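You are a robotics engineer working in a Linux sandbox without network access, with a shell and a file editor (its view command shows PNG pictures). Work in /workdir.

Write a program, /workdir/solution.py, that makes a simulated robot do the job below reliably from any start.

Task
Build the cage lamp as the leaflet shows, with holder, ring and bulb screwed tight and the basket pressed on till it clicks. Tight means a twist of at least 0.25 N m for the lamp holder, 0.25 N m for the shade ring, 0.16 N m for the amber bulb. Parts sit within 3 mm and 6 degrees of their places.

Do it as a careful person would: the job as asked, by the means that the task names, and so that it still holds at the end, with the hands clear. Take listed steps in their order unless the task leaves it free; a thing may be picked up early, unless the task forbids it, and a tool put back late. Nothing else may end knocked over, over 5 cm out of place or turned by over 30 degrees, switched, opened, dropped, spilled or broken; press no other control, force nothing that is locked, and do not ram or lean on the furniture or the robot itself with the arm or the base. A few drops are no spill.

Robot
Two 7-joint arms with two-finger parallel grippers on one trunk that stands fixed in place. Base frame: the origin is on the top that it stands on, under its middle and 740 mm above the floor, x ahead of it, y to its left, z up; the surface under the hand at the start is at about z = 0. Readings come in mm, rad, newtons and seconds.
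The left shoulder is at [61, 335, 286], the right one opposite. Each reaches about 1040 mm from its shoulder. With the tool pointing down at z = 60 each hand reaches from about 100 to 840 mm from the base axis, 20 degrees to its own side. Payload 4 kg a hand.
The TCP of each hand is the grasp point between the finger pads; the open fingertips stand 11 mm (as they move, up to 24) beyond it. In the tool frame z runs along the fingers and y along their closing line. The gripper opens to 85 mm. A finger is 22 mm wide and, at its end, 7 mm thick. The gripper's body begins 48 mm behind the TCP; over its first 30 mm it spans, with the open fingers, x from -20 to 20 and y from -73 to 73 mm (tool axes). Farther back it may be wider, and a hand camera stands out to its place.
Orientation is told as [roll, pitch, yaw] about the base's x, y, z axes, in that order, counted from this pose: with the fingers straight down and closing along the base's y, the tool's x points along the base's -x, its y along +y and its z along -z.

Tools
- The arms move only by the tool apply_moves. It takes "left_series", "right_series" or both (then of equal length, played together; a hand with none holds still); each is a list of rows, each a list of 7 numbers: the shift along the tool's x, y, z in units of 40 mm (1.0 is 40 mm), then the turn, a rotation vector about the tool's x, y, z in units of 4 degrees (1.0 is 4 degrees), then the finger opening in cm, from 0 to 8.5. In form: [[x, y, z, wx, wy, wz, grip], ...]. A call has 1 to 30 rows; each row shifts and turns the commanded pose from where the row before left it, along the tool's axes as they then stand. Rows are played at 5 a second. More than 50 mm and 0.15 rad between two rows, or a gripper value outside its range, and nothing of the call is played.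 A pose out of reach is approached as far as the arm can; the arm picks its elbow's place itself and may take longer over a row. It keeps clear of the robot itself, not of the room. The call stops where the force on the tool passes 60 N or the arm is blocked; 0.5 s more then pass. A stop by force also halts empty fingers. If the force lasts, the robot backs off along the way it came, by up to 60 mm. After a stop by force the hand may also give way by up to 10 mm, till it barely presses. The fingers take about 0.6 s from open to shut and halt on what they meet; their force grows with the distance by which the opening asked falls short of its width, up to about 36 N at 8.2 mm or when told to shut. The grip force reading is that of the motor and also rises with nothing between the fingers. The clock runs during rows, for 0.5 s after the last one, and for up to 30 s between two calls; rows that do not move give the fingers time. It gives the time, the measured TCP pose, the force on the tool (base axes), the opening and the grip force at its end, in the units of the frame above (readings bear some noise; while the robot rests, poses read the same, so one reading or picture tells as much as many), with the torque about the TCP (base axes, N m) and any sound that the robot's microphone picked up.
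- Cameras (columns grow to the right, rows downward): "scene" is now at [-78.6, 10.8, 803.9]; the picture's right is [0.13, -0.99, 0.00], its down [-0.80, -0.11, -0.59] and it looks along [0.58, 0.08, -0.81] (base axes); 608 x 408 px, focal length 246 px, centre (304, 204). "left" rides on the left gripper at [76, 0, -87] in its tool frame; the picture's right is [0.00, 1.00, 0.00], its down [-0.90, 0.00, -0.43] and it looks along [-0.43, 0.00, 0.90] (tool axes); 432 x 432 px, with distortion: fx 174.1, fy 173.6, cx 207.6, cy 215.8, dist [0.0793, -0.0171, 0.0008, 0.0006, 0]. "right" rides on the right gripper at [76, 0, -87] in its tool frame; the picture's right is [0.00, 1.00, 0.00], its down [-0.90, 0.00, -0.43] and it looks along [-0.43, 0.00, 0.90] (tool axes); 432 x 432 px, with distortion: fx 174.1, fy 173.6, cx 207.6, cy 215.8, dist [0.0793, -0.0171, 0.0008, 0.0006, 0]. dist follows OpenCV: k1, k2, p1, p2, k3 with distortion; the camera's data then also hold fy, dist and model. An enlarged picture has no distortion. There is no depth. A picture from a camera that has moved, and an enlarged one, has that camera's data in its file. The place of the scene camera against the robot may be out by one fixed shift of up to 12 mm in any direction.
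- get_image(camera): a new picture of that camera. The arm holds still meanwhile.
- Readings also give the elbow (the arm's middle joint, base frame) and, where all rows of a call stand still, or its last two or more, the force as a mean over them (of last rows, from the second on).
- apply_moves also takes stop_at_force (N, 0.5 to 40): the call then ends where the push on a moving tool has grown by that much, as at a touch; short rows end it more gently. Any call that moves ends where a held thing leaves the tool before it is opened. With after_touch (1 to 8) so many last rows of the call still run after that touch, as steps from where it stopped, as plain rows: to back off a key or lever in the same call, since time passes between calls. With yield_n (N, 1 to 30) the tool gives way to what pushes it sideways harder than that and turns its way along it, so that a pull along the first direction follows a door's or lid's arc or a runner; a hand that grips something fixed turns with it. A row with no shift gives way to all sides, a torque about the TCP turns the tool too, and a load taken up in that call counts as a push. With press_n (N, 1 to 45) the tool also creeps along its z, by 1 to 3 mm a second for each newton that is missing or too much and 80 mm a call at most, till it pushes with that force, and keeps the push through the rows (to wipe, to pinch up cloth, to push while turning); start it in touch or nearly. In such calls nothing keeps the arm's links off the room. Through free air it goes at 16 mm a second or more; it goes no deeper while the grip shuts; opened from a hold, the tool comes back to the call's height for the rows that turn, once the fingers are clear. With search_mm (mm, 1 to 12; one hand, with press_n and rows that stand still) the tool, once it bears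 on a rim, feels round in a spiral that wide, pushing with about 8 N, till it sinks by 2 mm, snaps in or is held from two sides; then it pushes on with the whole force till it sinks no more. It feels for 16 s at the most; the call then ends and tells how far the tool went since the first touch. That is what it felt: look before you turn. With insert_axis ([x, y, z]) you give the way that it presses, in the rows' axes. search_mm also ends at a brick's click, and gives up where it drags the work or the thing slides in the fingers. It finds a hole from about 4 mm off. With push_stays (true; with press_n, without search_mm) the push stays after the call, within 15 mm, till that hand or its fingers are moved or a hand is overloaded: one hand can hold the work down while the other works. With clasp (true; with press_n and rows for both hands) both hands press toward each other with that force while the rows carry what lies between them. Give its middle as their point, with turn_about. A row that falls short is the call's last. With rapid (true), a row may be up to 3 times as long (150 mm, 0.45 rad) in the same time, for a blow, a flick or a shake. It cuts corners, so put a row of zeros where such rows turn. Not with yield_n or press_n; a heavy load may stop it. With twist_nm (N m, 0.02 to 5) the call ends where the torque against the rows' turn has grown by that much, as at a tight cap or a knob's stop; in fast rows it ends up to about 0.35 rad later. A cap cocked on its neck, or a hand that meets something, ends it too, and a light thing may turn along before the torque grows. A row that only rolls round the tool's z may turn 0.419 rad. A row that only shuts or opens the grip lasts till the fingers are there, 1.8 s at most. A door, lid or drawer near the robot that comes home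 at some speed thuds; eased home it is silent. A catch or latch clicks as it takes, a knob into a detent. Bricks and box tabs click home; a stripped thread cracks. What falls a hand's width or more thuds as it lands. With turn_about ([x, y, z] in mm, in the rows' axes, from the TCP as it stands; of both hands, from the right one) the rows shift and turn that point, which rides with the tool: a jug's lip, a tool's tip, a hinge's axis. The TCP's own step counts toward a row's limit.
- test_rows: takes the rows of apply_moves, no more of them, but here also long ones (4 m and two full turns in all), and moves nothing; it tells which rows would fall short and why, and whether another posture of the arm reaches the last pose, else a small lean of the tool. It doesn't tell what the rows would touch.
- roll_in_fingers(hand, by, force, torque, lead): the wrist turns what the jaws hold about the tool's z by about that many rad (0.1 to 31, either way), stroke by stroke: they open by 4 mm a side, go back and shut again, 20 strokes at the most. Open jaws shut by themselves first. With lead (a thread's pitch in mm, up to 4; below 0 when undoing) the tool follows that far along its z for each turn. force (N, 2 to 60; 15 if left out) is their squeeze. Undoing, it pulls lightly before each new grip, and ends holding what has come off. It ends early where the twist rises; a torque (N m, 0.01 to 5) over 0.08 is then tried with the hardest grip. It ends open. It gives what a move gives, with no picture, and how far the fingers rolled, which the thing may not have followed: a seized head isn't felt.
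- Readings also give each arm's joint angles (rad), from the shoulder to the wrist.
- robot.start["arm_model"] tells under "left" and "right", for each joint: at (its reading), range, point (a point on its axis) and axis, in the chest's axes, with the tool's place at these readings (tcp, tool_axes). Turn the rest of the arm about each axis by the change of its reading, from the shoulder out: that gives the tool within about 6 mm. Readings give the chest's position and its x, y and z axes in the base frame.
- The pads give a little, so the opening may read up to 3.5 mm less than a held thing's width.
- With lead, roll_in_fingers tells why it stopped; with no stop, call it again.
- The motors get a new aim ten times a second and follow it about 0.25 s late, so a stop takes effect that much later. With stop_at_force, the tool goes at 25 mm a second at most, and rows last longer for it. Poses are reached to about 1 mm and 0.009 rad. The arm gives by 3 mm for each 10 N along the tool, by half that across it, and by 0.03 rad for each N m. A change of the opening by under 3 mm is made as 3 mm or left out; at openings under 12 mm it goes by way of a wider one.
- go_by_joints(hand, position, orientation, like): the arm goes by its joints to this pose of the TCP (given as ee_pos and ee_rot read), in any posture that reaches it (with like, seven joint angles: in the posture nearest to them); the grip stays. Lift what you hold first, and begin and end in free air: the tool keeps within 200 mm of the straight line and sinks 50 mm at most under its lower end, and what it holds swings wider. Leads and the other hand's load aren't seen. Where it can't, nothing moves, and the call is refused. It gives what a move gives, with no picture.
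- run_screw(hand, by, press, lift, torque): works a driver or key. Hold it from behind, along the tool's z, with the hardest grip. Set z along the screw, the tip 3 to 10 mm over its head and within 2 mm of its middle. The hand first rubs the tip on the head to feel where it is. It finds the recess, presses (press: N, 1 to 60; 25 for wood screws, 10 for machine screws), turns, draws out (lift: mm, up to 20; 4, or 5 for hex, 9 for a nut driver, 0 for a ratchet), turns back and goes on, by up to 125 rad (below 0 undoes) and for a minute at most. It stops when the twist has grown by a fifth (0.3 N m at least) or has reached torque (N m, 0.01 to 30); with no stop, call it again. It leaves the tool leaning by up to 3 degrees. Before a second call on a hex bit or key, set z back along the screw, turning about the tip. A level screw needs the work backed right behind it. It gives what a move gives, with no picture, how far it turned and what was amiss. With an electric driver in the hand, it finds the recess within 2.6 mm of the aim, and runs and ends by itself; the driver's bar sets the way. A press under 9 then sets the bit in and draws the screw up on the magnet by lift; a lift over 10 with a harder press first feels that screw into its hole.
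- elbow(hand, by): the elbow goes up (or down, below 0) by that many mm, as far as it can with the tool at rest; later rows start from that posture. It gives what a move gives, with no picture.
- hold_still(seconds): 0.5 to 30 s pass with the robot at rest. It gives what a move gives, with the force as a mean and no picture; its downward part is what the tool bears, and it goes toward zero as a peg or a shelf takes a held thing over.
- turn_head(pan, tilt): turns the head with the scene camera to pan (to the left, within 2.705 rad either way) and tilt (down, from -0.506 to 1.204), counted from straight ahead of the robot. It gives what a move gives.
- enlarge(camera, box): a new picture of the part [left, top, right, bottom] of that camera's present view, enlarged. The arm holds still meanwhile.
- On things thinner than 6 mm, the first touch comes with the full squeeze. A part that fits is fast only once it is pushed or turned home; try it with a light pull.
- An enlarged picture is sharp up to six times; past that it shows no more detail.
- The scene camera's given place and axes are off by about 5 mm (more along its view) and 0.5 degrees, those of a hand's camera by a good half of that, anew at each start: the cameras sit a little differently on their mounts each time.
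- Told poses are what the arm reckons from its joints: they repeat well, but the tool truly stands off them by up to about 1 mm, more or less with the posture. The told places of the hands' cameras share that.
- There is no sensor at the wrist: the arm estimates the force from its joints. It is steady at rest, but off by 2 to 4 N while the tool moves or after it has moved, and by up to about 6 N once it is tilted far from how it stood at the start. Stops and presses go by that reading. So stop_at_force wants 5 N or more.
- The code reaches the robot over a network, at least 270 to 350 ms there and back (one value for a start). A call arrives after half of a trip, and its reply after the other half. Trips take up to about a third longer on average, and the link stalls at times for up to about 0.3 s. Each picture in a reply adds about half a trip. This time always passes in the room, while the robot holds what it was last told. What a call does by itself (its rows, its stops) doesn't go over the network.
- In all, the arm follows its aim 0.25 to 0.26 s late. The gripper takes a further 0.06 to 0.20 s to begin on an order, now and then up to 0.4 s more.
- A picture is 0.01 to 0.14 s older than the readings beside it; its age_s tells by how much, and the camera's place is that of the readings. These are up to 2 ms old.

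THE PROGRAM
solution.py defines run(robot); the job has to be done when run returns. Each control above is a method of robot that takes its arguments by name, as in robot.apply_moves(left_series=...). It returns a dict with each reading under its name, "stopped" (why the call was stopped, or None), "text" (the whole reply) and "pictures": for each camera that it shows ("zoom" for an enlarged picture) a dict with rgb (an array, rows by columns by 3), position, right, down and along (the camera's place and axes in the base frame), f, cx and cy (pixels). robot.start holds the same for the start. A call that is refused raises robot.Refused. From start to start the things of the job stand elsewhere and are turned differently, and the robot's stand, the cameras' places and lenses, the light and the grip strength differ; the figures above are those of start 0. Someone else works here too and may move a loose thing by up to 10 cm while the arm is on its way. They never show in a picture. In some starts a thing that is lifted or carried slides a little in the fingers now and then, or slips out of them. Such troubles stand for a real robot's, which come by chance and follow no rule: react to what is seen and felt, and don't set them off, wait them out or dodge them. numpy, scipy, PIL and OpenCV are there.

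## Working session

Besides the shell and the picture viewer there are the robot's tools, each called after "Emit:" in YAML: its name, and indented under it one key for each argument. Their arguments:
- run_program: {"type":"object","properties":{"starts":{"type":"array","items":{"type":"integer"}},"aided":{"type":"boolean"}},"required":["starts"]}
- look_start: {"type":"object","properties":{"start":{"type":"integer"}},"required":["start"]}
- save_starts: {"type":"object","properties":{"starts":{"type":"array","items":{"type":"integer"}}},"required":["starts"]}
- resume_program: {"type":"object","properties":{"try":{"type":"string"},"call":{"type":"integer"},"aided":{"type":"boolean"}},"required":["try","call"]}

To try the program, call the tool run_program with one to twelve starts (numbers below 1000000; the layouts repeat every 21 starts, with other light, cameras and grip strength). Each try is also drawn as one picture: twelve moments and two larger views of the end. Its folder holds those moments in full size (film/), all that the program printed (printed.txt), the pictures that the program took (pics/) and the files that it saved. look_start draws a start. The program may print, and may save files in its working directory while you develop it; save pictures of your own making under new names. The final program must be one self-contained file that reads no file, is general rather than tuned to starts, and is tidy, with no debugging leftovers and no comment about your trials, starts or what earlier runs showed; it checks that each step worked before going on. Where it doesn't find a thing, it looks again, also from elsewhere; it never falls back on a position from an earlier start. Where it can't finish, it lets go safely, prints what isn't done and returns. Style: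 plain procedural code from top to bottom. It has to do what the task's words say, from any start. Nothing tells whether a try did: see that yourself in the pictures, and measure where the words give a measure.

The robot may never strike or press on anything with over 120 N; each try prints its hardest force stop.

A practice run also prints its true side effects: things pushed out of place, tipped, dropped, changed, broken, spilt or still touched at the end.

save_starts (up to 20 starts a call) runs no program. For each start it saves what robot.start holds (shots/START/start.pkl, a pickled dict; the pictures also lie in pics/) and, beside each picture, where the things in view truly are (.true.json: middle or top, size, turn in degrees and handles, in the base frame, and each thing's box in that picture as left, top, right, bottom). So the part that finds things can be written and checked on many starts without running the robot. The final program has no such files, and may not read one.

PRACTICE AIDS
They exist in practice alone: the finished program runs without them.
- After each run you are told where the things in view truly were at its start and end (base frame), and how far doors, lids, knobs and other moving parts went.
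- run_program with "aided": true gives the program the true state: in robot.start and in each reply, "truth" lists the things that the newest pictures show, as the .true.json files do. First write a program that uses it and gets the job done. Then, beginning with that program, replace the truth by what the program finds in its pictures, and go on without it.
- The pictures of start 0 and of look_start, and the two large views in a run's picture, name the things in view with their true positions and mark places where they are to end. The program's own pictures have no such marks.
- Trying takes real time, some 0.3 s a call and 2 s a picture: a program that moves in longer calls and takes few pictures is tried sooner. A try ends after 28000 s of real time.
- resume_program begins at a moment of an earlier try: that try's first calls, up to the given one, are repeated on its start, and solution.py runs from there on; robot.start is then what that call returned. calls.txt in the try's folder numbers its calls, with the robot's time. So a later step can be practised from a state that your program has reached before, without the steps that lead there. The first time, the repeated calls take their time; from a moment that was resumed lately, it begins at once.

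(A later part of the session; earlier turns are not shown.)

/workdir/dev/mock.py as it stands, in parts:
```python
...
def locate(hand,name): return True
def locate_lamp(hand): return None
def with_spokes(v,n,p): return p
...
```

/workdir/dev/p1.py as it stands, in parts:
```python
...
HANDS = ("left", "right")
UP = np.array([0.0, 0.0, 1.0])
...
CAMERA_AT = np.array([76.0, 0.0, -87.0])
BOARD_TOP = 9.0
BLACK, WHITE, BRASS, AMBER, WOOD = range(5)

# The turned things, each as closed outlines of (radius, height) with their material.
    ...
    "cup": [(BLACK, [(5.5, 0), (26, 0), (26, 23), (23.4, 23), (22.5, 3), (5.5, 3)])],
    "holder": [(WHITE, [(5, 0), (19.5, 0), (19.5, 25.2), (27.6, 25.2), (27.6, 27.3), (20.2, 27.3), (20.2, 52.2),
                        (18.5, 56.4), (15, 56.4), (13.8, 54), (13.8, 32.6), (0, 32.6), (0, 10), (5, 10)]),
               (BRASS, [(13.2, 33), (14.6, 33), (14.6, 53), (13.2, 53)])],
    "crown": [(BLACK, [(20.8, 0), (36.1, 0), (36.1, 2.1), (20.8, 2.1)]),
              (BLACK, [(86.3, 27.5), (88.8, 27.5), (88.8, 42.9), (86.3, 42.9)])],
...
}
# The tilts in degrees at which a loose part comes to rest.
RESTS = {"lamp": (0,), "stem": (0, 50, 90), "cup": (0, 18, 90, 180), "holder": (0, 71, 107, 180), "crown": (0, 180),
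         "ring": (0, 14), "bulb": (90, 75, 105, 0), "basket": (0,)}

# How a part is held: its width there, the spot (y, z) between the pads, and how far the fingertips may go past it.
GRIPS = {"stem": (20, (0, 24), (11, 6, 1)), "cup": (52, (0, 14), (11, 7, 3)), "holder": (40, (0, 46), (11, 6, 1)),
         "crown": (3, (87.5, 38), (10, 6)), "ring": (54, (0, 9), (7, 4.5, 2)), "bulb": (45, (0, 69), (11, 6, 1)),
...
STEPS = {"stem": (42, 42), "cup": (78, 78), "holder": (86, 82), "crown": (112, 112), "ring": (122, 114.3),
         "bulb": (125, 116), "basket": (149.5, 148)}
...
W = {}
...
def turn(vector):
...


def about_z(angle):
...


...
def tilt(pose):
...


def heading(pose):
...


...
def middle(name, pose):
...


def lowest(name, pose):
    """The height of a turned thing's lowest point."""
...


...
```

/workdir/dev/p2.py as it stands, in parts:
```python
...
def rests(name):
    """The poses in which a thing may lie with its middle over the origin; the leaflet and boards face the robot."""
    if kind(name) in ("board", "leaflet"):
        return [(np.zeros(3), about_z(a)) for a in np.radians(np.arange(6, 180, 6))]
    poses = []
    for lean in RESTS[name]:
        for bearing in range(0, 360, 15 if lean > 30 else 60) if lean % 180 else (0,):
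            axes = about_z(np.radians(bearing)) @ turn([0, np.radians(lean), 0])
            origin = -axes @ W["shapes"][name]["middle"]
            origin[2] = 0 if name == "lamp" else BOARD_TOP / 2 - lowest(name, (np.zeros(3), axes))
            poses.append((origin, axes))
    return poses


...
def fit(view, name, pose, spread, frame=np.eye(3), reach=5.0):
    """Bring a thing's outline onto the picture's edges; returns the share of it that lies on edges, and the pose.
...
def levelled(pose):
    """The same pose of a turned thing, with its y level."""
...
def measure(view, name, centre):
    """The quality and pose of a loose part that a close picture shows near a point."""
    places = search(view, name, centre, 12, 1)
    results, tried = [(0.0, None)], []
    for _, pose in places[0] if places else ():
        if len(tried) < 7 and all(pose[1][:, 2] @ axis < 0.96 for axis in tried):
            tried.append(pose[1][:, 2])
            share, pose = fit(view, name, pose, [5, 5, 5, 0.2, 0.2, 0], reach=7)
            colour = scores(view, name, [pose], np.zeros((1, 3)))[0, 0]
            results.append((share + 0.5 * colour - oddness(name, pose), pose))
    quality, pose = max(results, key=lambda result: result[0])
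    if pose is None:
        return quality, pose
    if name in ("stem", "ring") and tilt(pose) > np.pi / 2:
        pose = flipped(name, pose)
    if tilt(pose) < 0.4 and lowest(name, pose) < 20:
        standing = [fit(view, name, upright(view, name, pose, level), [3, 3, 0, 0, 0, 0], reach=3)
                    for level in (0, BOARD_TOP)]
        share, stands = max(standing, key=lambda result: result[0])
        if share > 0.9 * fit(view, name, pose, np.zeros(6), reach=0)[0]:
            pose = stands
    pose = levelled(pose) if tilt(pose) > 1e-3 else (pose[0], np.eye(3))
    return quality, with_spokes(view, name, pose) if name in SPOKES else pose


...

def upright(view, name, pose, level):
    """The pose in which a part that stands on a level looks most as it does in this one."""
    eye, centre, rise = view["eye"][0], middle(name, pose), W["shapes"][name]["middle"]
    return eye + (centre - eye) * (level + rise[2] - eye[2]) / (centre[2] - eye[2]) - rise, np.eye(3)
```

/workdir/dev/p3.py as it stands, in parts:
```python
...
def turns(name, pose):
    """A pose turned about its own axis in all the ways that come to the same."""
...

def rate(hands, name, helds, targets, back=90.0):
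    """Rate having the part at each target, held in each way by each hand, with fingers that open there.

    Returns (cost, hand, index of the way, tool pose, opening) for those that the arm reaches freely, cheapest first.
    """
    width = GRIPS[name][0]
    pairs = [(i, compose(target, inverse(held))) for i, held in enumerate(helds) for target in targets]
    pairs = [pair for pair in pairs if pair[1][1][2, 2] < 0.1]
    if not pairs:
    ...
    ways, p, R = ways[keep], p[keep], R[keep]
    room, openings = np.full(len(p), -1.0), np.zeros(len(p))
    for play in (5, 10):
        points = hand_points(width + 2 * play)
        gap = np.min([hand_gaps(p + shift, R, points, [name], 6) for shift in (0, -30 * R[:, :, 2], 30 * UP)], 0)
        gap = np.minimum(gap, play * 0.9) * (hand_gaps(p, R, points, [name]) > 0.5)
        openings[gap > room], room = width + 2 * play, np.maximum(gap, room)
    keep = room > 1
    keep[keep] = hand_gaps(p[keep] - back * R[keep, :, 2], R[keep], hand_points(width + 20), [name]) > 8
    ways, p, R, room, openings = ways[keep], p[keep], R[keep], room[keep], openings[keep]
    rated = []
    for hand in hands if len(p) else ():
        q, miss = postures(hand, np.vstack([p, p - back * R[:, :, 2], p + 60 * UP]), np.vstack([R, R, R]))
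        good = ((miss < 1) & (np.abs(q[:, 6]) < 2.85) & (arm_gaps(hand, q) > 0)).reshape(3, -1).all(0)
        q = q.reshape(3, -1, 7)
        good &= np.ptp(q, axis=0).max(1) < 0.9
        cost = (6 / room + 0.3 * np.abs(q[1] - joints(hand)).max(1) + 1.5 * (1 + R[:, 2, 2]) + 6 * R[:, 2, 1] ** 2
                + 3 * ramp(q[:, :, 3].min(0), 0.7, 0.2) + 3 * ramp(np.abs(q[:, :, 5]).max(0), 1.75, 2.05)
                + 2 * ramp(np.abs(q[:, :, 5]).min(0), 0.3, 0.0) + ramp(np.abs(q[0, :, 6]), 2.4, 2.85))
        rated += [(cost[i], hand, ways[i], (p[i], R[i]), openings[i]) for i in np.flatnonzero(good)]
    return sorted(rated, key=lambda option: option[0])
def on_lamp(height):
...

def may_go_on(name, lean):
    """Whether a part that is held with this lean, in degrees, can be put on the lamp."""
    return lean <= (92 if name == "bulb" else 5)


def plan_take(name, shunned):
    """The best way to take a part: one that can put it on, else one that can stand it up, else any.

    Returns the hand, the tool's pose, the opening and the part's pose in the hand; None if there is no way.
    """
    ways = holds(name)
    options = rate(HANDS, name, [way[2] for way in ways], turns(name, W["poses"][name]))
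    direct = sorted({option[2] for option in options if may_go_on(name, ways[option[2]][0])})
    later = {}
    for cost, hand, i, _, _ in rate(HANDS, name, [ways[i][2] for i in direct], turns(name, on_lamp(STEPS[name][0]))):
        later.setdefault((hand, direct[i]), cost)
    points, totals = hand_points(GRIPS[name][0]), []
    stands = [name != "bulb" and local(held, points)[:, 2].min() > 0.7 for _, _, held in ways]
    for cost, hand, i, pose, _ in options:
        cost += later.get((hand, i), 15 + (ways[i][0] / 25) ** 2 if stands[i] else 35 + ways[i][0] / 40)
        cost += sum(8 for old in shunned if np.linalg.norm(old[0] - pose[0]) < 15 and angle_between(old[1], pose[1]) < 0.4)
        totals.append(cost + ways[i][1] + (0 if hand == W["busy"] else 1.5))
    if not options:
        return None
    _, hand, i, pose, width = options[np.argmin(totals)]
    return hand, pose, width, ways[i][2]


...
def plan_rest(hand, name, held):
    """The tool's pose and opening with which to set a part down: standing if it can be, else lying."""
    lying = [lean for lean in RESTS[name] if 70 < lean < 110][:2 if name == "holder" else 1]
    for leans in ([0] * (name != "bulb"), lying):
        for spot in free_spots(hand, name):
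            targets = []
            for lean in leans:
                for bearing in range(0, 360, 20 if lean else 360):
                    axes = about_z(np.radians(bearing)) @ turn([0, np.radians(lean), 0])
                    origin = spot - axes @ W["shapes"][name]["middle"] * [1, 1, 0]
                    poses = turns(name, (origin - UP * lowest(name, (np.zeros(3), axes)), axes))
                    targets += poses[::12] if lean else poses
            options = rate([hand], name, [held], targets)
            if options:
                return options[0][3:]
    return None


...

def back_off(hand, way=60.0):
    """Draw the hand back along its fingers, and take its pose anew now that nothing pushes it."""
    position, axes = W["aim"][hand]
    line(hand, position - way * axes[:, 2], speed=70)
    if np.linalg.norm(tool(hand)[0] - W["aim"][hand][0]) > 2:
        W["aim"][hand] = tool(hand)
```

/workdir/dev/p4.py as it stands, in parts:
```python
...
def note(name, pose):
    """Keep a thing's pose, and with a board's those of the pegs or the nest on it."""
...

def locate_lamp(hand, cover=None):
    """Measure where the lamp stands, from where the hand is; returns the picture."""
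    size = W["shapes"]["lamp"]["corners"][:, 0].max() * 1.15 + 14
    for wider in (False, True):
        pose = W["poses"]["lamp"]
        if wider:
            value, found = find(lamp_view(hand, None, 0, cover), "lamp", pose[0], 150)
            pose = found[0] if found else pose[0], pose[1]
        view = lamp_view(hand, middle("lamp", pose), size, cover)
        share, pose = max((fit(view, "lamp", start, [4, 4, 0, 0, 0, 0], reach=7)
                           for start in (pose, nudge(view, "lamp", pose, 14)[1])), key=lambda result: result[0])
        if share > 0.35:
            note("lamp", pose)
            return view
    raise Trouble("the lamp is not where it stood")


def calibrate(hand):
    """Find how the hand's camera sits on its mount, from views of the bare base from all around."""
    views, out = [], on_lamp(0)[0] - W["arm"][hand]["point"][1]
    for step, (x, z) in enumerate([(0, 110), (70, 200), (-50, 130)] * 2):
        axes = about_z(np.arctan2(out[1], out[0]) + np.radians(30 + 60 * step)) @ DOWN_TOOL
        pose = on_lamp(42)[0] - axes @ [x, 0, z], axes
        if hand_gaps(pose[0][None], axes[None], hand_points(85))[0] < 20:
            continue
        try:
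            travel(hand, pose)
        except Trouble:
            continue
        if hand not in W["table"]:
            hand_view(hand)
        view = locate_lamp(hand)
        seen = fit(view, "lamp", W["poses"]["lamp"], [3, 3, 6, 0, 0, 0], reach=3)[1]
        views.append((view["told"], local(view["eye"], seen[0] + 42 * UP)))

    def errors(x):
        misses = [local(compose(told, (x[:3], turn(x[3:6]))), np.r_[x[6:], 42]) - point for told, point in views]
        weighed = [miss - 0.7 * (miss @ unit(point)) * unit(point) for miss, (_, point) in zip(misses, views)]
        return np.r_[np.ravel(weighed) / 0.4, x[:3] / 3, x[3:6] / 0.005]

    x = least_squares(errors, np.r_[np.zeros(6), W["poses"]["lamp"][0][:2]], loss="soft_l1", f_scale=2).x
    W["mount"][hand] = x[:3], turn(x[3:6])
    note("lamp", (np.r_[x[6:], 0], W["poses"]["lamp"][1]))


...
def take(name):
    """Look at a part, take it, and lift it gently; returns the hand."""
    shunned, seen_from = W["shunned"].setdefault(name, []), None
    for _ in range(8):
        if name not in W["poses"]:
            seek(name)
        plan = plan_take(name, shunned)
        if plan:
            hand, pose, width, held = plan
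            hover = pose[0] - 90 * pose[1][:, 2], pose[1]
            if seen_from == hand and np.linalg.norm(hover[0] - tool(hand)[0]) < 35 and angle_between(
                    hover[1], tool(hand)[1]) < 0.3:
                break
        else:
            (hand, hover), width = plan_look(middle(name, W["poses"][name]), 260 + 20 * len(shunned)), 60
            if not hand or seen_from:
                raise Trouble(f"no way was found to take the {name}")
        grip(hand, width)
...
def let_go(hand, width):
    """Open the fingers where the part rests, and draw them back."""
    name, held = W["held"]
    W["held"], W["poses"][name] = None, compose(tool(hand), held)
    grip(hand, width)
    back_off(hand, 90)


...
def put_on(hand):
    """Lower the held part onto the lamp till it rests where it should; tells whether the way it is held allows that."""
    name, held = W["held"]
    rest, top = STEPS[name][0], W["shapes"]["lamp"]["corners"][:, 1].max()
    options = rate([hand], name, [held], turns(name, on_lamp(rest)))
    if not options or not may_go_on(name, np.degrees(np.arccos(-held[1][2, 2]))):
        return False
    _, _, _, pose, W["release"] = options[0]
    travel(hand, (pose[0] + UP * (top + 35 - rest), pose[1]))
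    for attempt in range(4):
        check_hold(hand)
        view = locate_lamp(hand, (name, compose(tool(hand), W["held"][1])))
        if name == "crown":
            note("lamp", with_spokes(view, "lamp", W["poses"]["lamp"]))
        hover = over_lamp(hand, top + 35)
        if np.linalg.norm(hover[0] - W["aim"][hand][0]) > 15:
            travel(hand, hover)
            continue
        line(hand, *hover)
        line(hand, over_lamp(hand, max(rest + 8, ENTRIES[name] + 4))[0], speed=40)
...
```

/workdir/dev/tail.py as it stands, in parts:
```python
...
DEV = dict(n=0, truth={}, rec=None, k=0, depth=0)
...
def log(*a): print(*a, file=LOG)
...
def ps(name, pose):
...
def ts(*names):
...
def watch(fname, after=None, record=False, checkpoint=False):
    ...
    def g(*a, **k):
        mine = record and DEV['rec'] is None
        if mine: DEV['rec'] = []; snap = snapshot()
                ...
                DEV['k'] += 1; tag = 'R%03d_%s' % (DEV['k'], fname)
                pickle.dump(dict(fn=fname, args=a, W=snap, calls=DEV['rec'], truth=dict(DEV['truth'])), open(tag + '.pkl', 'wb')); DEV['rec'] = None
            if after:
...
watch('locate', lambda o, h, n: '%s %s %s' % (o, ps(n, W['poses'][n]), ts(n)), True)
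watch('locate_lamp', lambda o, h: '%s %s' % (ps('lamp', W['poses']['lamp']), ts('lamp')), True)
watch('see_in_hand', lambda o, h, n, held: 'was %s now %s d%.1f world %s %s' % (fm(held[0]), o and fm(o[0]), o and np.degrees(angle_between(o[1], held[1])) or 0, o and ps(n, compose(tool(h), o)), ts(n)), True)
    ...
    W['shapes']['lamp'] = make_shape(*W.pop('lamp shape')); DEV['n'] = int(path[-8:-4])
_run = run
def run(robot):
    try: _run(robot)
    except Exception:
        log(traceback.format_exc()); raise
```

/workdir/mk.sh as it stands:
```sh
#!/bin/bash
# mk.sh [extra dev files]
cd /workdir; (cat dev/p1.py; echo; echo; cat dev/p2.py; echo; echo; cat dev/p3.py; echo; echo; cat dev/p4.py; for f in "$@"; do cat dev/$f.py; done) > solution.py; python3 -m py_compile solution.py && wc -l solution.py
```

View /tmp/m.png

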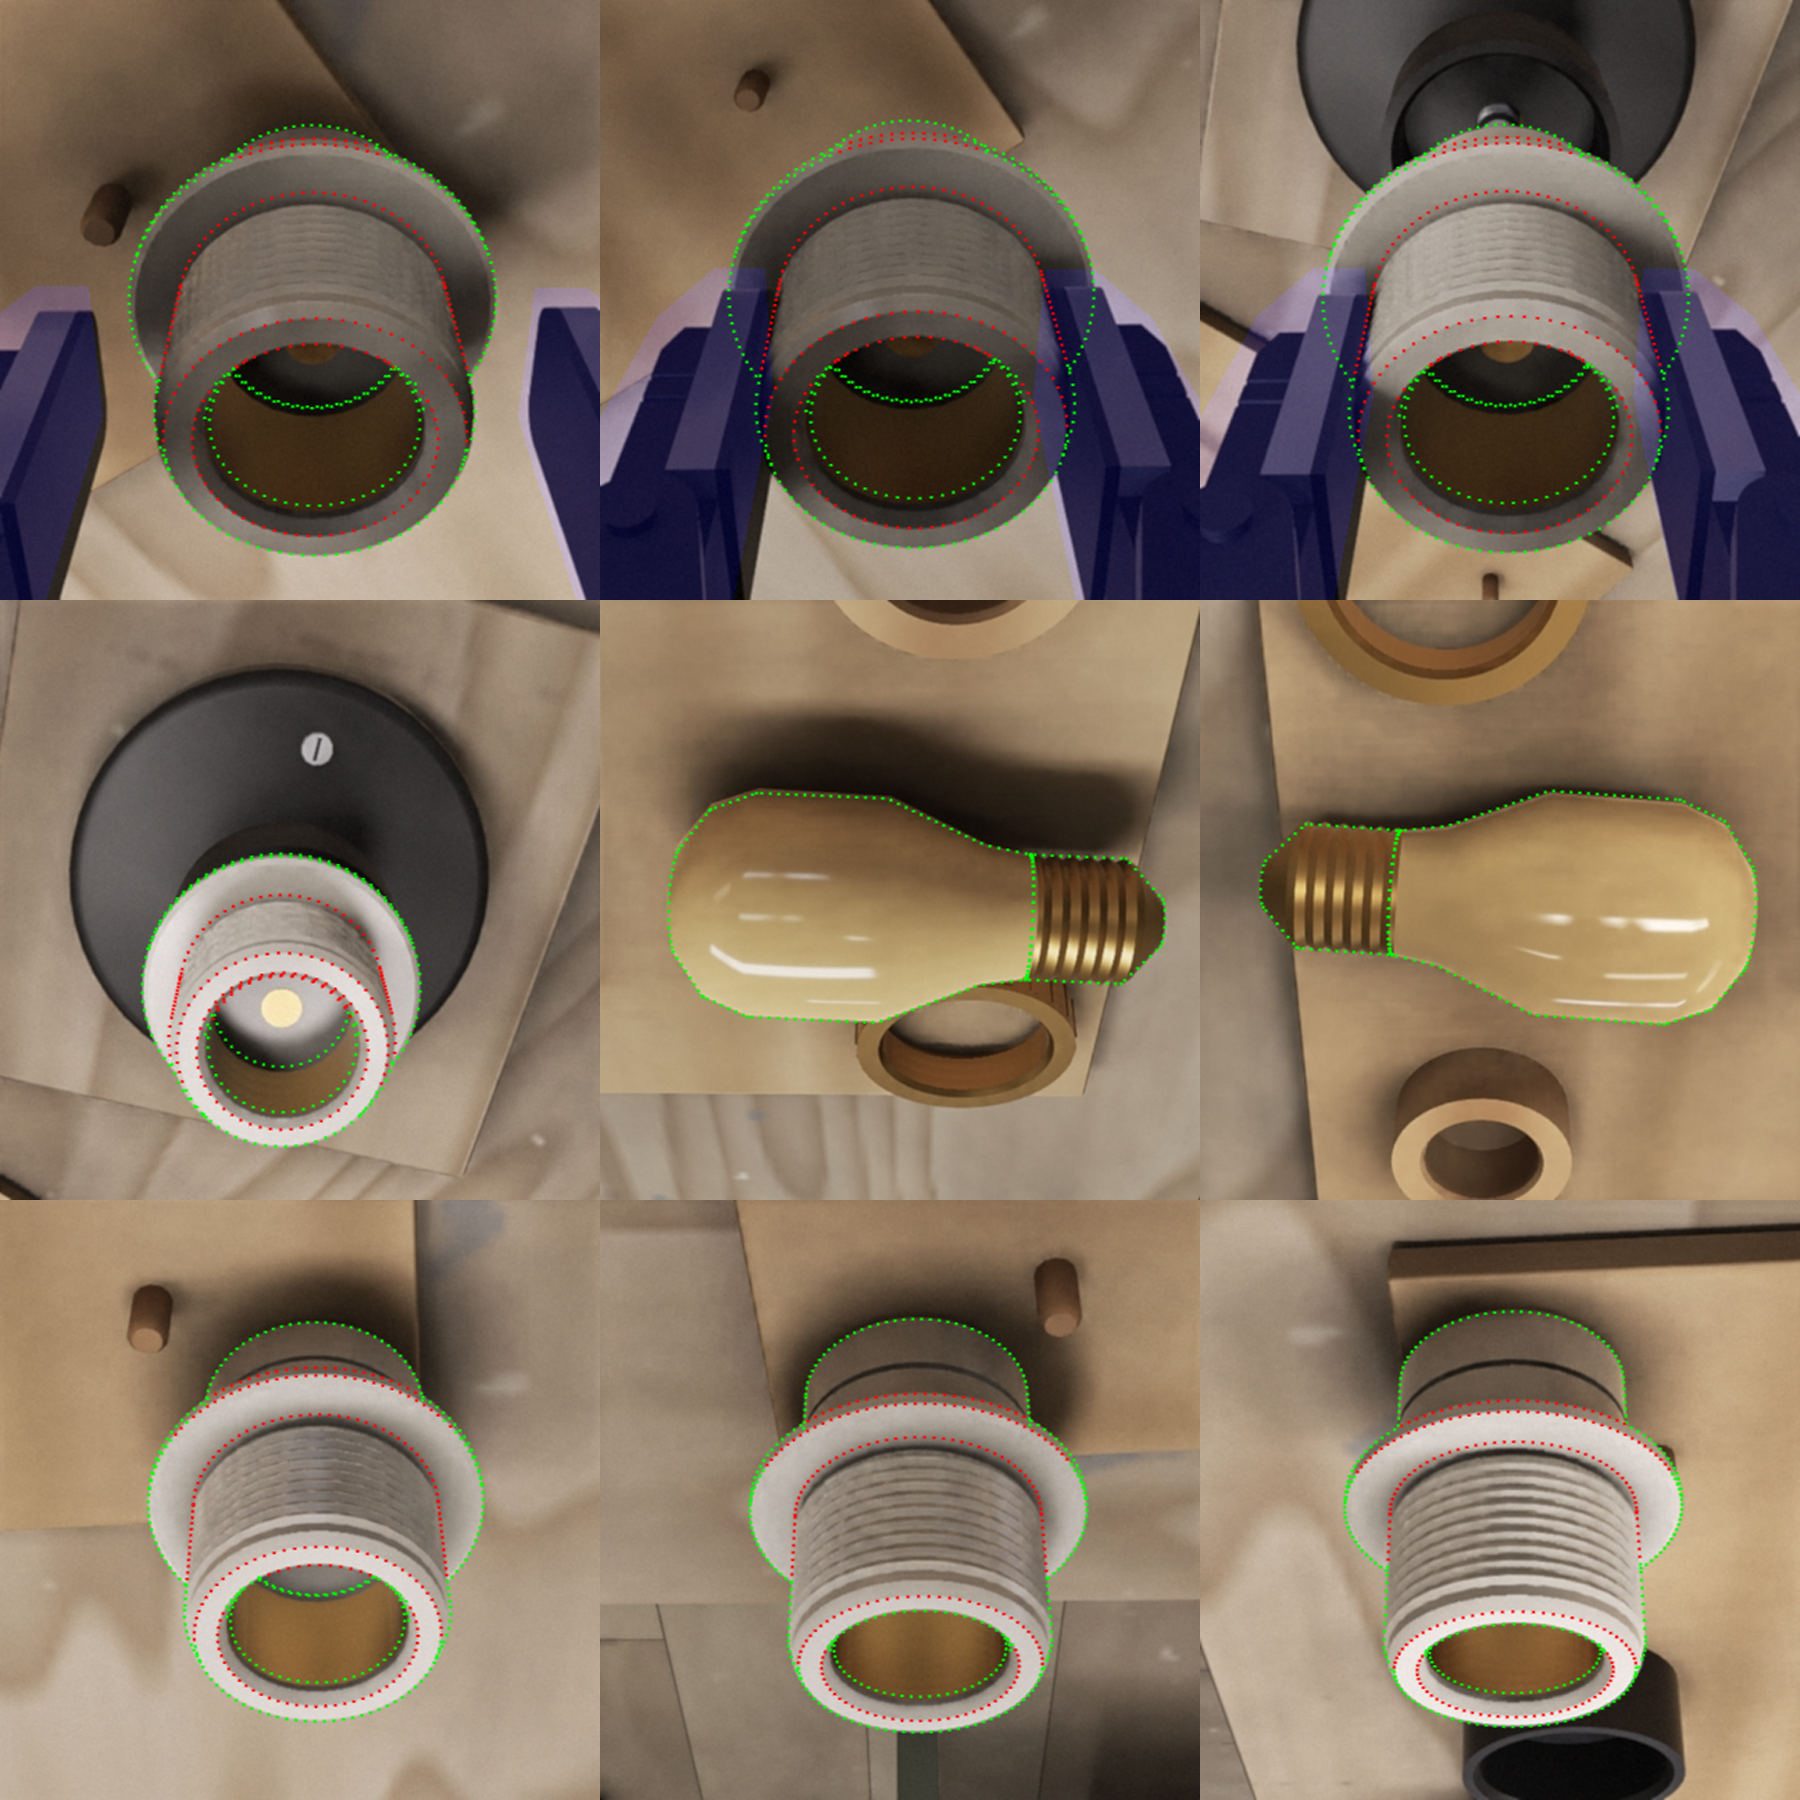

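```bash
cd /workdir; python3 - <<'EOF'
s=open('dev/p1.py').read()
a=s.index('    "holder": [(WHITE'); b=s.index('    "crown": [(BLACK')
s=s[:a]+'''    "holder": [(WHITE, [(5, 0), (17.5, 0), (19.5, 2), (19.5, 27.2), (27.6, 27.2), (27.6, 29.3), (19.2, 29.3), (20.2, 32),
                        (20.2, 54.2), (18.5, 58.3), (15, 58.3), (13.8, 56), (13.8, 34.6), (0, 34.6), (0, 10), (5, 10)]),
               (BRASS, [(13.7, 37), (14.6, 37), (14.6, 55.5), (13.7, 55.5)])],
'''+s[b:]
s=s.replace('"holder": (40, (0, 46), (11, 6, 1))','"holder": (40, (0, 47), (11, 6, 1))')
open('dev/p1.py','w').write(s)
s=open('dev/p2.py').read()
a=s.index('    if tilt(pose) < 0.4 and lowest(name, pose) < 20:'); b=s.index('    pose = levelled(pose) if')
s=s[:a]+'''    best = 0.9 * fit(view, name, pose, np.zeros(6), reach=0)[0]
    for start in [resting(view, name, pose, lean, level) for lean in np.radians(FLAT_RESTS[name])
                  for level in (0, BOARD_TOP) if abs(lean - tilt(pose)) < 0.35 and lowest(name, pose) < 20]:
        share, rests_so = fit(view, name, start, [3, 3, 0, 0, 0, 0.05], reach=3)
        if share > best:
            best, pose = share, rests_so
'''+s[b:]
a=s.index('def upright')
s=s[:a]+'''def resting(view, name, pose, lean, level):
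    """The pose in which a part that rests on a level with this lean looks most as it does in the given one."""
    axes = about_z(heading((pose[0], pose[1][:, ::-1]))) @ turn([0, lean, 0])
    eye, centre, rise = view["eye"][0], middle(name, pose), axes @ W["shapes"][name]["middle"]
    height = level + rise[2] - lowest(name, (np.zeros(3), axes))
    return eye + (centre - eye) * (height - eye[2]) / (centre[2] - eye[2]) - rise, axes
'''
open('dev/p2.py','w').write(s)
s=open('dev/p1.py').read()
s=s.replace('''# The tilts in degrees at which a loose part comes to rest.
RESTS = {"lamp": (0,), "stem": (0, 50, 90), "cup": (0, 18, 90, 180), "holder": (0, 71, 107, 180), "crown": (0, 180),
         "ring": (0, 14), "bulb": (90, 75, 105, 0), "basket": (0,)}
''','''# The tilts in degrees at which a loose part rests on a level top, and those at which it may lean on something.
FLAT_RESTS = {"lamp": (0,), "stem": (0, 90), "cup": (0, 90, 180), "holder": (0, 71, 107, 180), "crown": (0, 180),
              "ring": (0,), "bulb": (90,), "basket": (0,)}
LEANING_RESTS = {"stem": (50,), "cup": (18,), "ring": (14,), "bulb": (75, 105, 0)}
''')
open('dev/p1.py','w').write(s)
s=open('dev/p2.py').read()
s=s.replace('for lean in RESTS[name]:','for lean in FLAT_RESTS[name] + LEANING_RESTS.get(name, ()):')
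open('dev/p2.py','w').write(s)
s=open('dev/p3.py').read()
s=s.replace('''lying = [lean for lean in RESTS[name] if 70 < lean < 110][:2 if name == "holder" else 1]''','''lying = [lean for lean in FLAT_RESTS[name] if 0 < lean < 180]''')
open('dev/p3.py','w').write(s)
s=open('dev/p4.py').read()
s=s.replace('''def locate_lamp(hand, cover=None):
    """Measure where the lamp stands, from where the hand is; returns the picture."""''','''def locate_lamp(hand, cover=None, doubt=0.0):
    """Measure where the lamp stands, with so much doubt of its height; returns the picture and the pose seen in it."""''')
s=s.replace('[4, 4, 0, 0, 0, 0], reach=7)','[4, 4, doubt, 0, 0, 0], reach=7)')
s=s.replace('''            note("lamp", pose)
            return view
''','''            note("lamp", (pose[0] * [1, 1, 0], pose[1]))
            return view, pose
''')
s=s.replace('''        view = locate_lamp(hand)
        seen = fit(view, "lamp", W["poses"]["lamp"], [3, 3, 6, 0, 0, 0], reach=3)[1]
''','''        view, seen = locate_lamp(hand, doubt=5)
''')
s=s.replace('''        view = locate_lamp(hand, (name''','''        view, _ = locate_lamp(hand, (name''')
open('dev/p4.py','w').write(s)
s=open('dev/mock.py').read()
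s=s.replace('def locate_lamp(hand): return None','def locate_lamp(hand,*a): return None,None')
open('dev/mock.py','w').write(s)
s=open('dev/tail.py').read()
s=s.replace("lambda o, h: '%s %s' % (ps('lamp', W['poses']['lamp']), ts('lamp'))","lambda o, h, *a: '%s %s' % (o and ps('lamp', o[1]), ts('lamp'))")
s=s.replace("pickle.dump(dict(fn=fname, args=a,","pickle.dump(dict(fn=fname, args=a, kw=k,")
s=s.replace("_run = run\n","""_seek = seek
def seek(name):
    DEV['seeks'] = DEV.get('seeks', 0) + 1
    if DEV['seeks'] > 3: raise SystemExit('too many seeks')
    return _seek(name)
_run = run
""")
s=s.replace("    except Exception:\n        log(traceback","    except SystemExit as e: print(e)\n    except Exception:\n        log(traceback")
open('dev/tail.py','w').write(s)
EOF
python3 /tmp/e.py 2>&1 | sed 's/np.float..//g' | grep -E "holder|bulb|ring|Error|line"; export OMP_NUM_THREADS=1 OPENBLAS_NUM_THREADS=1; timeout 200 python3 dev/mock.py 12 19 5 7| cut -c1-300; ./mk.sh tail
```

```text
R026_locate.pkl holder o[644.2, -328.6, 9.0] m[644.2, -328.6, 38.2] t0.0 h0 [644.0, -328.0, 38.0] 0 ((0.64), (0.79)) 1.6s
R027_see_in_hand.pkl holder o[644.6, -328.4, 9.2] m[644.5, -328.9, 38.3] t0.9 h58 [644.0, -328.0, 38.0] 0 ((0.55), (0.46)) 0.3s
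R028_see_in_hand.pkl holder o[645.0, -329.0, 69.6] m[644.9, -329.4, 98.7] t0.7 h58 [644.0, -328.0, 98.0] 0 ((0.52), (0.41)) 0.3s
R029_see_in_hand.pkl holder o[459.9, 23.5, 134.6] m[460.0, 23.4, 163.7] t0.4 h131 [459.0, 24.0, 163.0] 0 ((0.59), (0.48)) 0.3s
R031_see_on_lamp.pkl holder o[454.9, 18.1, 86.5] m[455.3, 17.8, 115.7] t1.0 h116 [455.0, 18.0, 115.0] 0 ((0.66), (0.51)) 0.2s
start0/bulb_-90_50.pkl 0.74 o[670.7, 311.0, 31.6] m[621.4, 315.4, 31.6] t90.0 h-5 [622.0, 317.0, 32.0] -95.0 90
_start0/bulb_90_35.pkl 1.07 o[670.8, 313.0, 31.6] m[621.5, 317.0, 31.6] t90.0 h-5 [622.0, 317.0, 32.0] -95.0 90
art0/holder_-90_40.pkl 0.91 o[644.8, -328.5, 9.0] m[644.8, -328.5, 38.2] t0.0 h0 [644.0, -328.0, 38.0] 93.0 0
start0/holder_0_50.pkl 0.97 o[645.5, -327.6, 9.0] m[645.5, -327.6, 38.2] t0.0 h0 [644.0, -328.0, 38.0] 93.0 0
tart0/holder_90_55.pkl 0.92 o[644.1, -328.0, 9.6] m[643.8, -327.7, 38.8] t0.7 h136 [644.0, -328.0, 38.0] 93.0 0
_start0/ring_90_35.pkl 1.33 o[634.6, 252.9, 7.4] m[634.6, 252.9, 13.9] t0.7 h90 [635.0, 251.0, 16.0] 116.0 0
The lamp is built.
12 1 sim 388 cpu 23 stem:r0(w20,5s) cup:r0(w20,3s) holder:r0(w20,4s) crown:r0(w20,0s) ring:r15(w20,2s) -> [370, -120, 9] t0 ring:r0(w20,2s) bulb:l135(w20,1s) -> [321, -91, 32] t90 bulb:l75(w20,3s) basket:l0(w20,0s)
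Trying again, as the left hand does not reach that far.
The lamp is built.
19 1 sim 397 cpu 22 stem:r0(w20,5s) cup:r0(w20,3s) holder:r45(w20,1s) -> [510, -280, 9] t0 holder:r0(w20,4s) crown:r0(w20,0s) ring:l15(w20,2s) -> [610, 120, 9] t0 ring:l0(w20,2s) bulb:l90(w20,1s) basket:l0(w20,0s) -> [490, 200, 9] t0 basket:r0(w20,0s)
The lamp is built.
5 1 sim 356 cpu 21 stem:r0(w20,4s) cup:r0(w20,4s) holder:r0(w20,4s) crown:r0(w20,0s) ring:r30(w20,1s) -> [390, -140, 9] t0 ring:r0(w20,2s) bulb:l90(w20,2s) basket:l0(w20,0s)
The lamp is built.
7 1 sim 386 cpu 22 stem:r45(w20,2s) -> [530, -140, 0] t0 stem:r0(w20,5s) cup:r0(w20,3s) holder:r0(w20,4s) crown:r0(w20,1s) ring:r30(w20,1s) -> [330, -100, 9] t0 ring:r0(w20,2s) bulb:l75(w10,2s) basket:l0(w20,1s)
1519 solution.py
```

```bash
cd /workdir; python3 - <<'EOF'
s=open('dev/p3.py').read()
s=s.replace('''def may_go_on(''','''def clear_height():
    """The height at which a part's underside passes over the lamp."""
    return W["shapes"]["lamp"]["corners"][:, 1].max() + 25


def rate_on_lamp(hands, name, helds):
    rest = STEPS[name][0]
    return rate(hands, name, helds, turns(name, on_lamp(rest)), clear_height() - rest)


def may_go_on(''')
s=s.replace('def rate(hands, name, helds, targets, back=90.0):','def rate(hands, name, helds, targets, lift=60.0):')
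s=s.replace('p[keep] - back * R[keep, :, 2]','p[keep] - BACK * R[keep, :, 2]').replace('[p, p - back * R[:, :, 2], p + 60 * UP]','[p, p - BACK * R[:, :, 2], p + lift * UP]')
s=s.replace('rate(HANDS, name, [ways[i][2] for i in direct], turns(name, on_lamp(STEPS[name][0])))','rate_on_lamp(HANDS, name, [ways[i][2] for i in direct])')
s=s.replace('def back_off(hand, way=60.0):','def back_off(hand):').replace('position - way * axes[:, 2], speed=70','position - BACK * axes[:, 2], speed=70')
open('dev/p3.py','w').write(s)
s=open('dev/p4.py').read()
s=s.replace('''    rest, top = STEPS[name][0], W["shapes"]["lamp"]["corners"][:, 1].max()
    options = rate([hand], name, [held], turns(name, on_lamp(rest)))
''','''    rest, top, options = STEPS[name][0], clear_height(), rate_on_lamp([hand], name, [held])
''').replace('top + 35','top').replace('back_off(hand, 90)','back_off(hand)').replace('pose[0] - 90 * pose[1][:, 2]','pose[0] - BACK * pose[1][:, 2]')
open('dev/p4.py','w').write(s)
s=open('dev/p1.py').read()
s=s.replace('BOARD_TOP = 9.0\n','BOARD_TOP = 9.0\nBACK = 90.0  # how far behind a grip the hand stands to look, and draws back to\n')
open('dev/p1.py','w').write(s)
EOF
export OMP_NUM_THREADS=1 OPENBLAS_NUM_THREADS=1; timeout 200 python3 dev/mock.py 19 | cut -c1-300; ./mk.sh tail
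```

```text
The lamp is built.
19 1 sim 372 cpu 24 stem:r0(w20,6s) cup:r0(w20,4s) holder:r45(w20,1s) -> [510, -280, 9] t0 holder:r0(w20,5s) crown:r0(w20,0s) ring:l15(w20,2s) -> [610, 120, 9] t0 ring:l0(w20,2s) bulb:l90(w20,1s) basket:l0(w20,1s)
1529 solution.py
```

Emit:
run_program:
  starts: [0,1,4,12]
  aided: true

```text
start 0: the program ran to its end; ended at 670 s after 344 calls; force stops 0; side effects: none; picture: runs/017_start0/film.png
truly, at the start (base frame, mm): lamp base middle [460.0, 22.0, 45.0], turned -64.0 degrees; brass stem middle [647.0, -128.0, 27.0], turned 69.0 degrees; holder cup middle [630.0, -211.0, 21.0], turned 99.0 degrees; cage crown middle [461.0, -259.0, 30.0], turned 84.0 degrees; lamp holder middle [644.0, -328.0, 38.0], turned 93.0 degrees; shade ring middle [635.0, 251.0, 16.0], turned 116.0 degrees; amber bulb middle [622.0, 317.0, 32.0], turned -95.0 degrees; cage basket middle [450.0, 303.0, 61.0], turned -32.0 degrees; cage lamp leaflet middle [188.0, 27.0, 133.0], turned 93.0 degrees; lamp stem board middle [498.0, -242.0, 11.0], turned 93.0 degrees; lamp bulb board middle [512.0, 330.0, 14.0], turned 89.0 degrees
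truly, at the end (base frame, mm): lamp base middle [446.0, -231.0, 54.0], turned 145.0 degrees; brass stem middle [446.0, -232.0, 69.0], turned -55.0 degrees; holder cup middle [445.0, -231.0, 98.0], turned -40.0 degrees; cage crown middle [446.0, -233.0, 142.0], turned -46.0 degrees; lamp holder middle [446.0, -231.0, 120.0], turned -74.0 degrees; shade ring middle [446.0, -231.0, 130.0], turned -61.0 degrees; amber bulb middle [446.0, -231.0, 188.0], turned -173.0 degrees; cage basket middle [450.0, 303.0, 61.0], turned -32.0 degrees; lamp stem board middle [498.0, -242.0, 11.0], turned 93.0 degrees; cage lamp leaflet middle [188.0, 27.0, 133.0], turned 93.0 degrees
Trying again, as the lamp is not where it stood.
Stopped, as the bulb slipped out of the fingers. Not mounted: bulb, basket.

start 1: the program ran to its end; ended at 928 s after 515 calls; force stops 0; side effects: none; picture: runs/017_start1/film.png
truly, at the start (base frame, mm): lamp base middle [538.0, 14.0, 45.0], turned -20.0 degrees; brass stem middle [515.0, -123.0, 27.0], turned -49.0 degrees; holder cup middle [601.0, -215.0, 21.0], turned 105.0 degrees; cage crown middle [440.0, -265.0, 30.0], turned -163.0 degrees; lamp holder middle [575.0, -391.0, 27.0], turned 159.0 degrees; shade ring middle [569.0, 209.0, 16.0], turned -103.0 degrees; amber bulb middle [596.0, 344.0, 29.0], turned -165.0 degrees; cage basket middle [431.0, 319.0, 61.0], turned 89.0 degrees; lamp stem board middle [510.0, -230.0, 11.0], turned 90.0 degrees; cage lamp leaflet middle [190.0, 3.0, 133.0], turned 91.0 degrees; lamp bulb board middle [486.0, 318.0, 14.0], turned 89.0 degrees
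truly, at the end (base frame, mm): lamp base middle [484.0, -204.0, 54.0], turned -60.0 degrees; brass stem middle [484.0, -205.0, 69.0], turned -94.0 degrees; holder cup middle [484.0, -205.0, 98.0], turned 105.0 degrees; cage crown middle [484.0, -203.0, 142.0], turned -176.0 degrees; lamp holder middle [484.0, -204.0, 120.0], turned 104.0 degrees; shade ring middle [484.0, -204.0, 130.0], turned -157.0 degrees; amber bulb middle [484.0, -204.0, 188.0], turned -5.0 degrees; cage basket middle [451.0, 341.0, 61.0], turned 88.0 degrees; lamp stem board middle [510.0, -230.0, 11.0], turned 90.0 degrees; cage lamp leaflet middle [190.0, 3.0, 133.0], turned 91.0 degrees
Trying again, as the lamp is not where it stood.
Stopped, as the bulb slipped out of the fingers. Not mounted: bulb, basket.

start 4: the program ran to its end; ended at 960 s after 507 calls; force stops 1, the hardest at 60 N; side effects: cl bulb is still touched; picture: runs/017_start4/film.png
truly, at the start (base frame, mm): lamp base middle [512.0, 31.0, 45.0], turned -50.0 degrees; brass stem middle [557.0, -93.0, 10.0], turned -2.0 degrees; holder cup middle [627.0, -216.0, 21.0], turned 166.0 degrees; cage crown middle [462.0, -274.0, 30.0], turned 71.0 degrees; lamp holder middle [652.0, -342.0, 38.0], turned 127.0 degrees; shade ring middle [638.0, 242.0, 16.0], turned -82.0 degrees; amber bulb middle [644.0, 397.0, 32.0], turned 32.0 degrees; cage basket middle [437.0, 370.0, 61.0], turned -20.0 degrees; lamp stem board middle [505.0, -241.0, 11.0], turned 87.0 degrees; cage lamp leaflet middle [194.0, 36.0, 133.0], turned 90.0 degrees; lamp bulb board middle [492.0, 304.0, 14.0], turned 87.0 degrees
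truly, at the end (base frame, mm): lamp base middle [612.0, 252.0, 53.0], turned 12.0 degrees; brass stem middle [613.0, 251.0, 68.0], turned 10.0 degrees; holder cup middle [613.0, 251.0, 97.0], turned -108.0 degrees; cage crown middle [616.0, 253.0, 141.0], turned 127.0 degrees; lamp holder middle [614.0, 252.0, 118.0], turned -163.0 degrees; shade ring middle [615.0, 252.0, 129.0], turned -80.0 degrees; amber bulb middle [617.0, 252.0, 186.0], turned -97.0 degrees; cage basket middle [417.0, 374.0, 61.0], turned -21.0 degrees; lamp bulb board middle [470.0, 307.0, 14.0], turned 86.0 degrees
Trying again, as the crown would not go on.
Trying again, as the crown would not go on.
Trying again, as the crown would not go on.
Trying again, as the fingers did not get around the bulb.
Trying again, as the lamp is not where it stood.
Stopped, as the bulb slipped out of the fingers. Not mounted: bulb, basket.

start 12: the program ran to its end; ended at 943 s after 470 calls; force stops 0; side effects: none; picture: runs/017_start12/film.png
truly, at the start (base frame, mm): lamp base middle [538.0, 1.0, 45.0], turned 43.0 degrees; brass stem middle [489.0, -152.0, 27.0], turned -85.0 degrees; holder cup middle [428.0, -244.0, 21.0], turned 45.0 degrees; cage crown middle [301.0, -131.0, 30.0], turned 45.0 degrees; lamp holder middle [352.0, -281.0, 38.0], turned -59.0 degrees; shade ring middle [730.0, 34.0, 16.0], turned 35.0 degrees; amber bulb middle [918.0, 147.0, 22.0], turned -144.0 degrees; cage basket middle [734.0, 312.0, 61.0], turned 171.0 degrees; cage lamp leaflet middle [259.0, 204.0, 133.0], turned 52.0 degrees; lamp stem board middle [339.0, -170.0, 11.0], turned 45.0 degrees; lamp bulb board middle [715.0, 211.0, 14.0], turned 40.0 degrees
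truly, at the end (base frame, mm): lamp base middle [366.0, -82.0, 54.0], turned 17.0 degrees; brass stem middle [367.0, -83.0, 69.0], turned -126.0 degrees; holder cup middle [367.0, -83.0, 98.0], turned 3.0 degrees; cage crown middle [366.0, -83.0, 142.0], turned 63.0 degrees; lamp holder middle [366.0, -82.0, 120.0], turned -134.0 degrees; shade ring middle [366.0, -82.0, 130.0], turned 79.0 degrees; amber bulb middle [366.0, -82.0, 188.0], turned 76.0 degrees; cage basket middle [734.0, 312.0, 61.0], turned 171.0 degrees; lamp stem board middle [339.0, -170.0, 11.0], turned 45.0 degrees; cage lamp leaflet middle [259.0, 204.0, 133.0], turned 52.0 degrees
Trying again, as the right hand has no free way.
Trying again, as the fingers did not get around the bulb.
Trying again, as the lamp is not where it stood.
Stopped, as the bulb slipped out of the fingers. Not mounted: bulb, basket.
```

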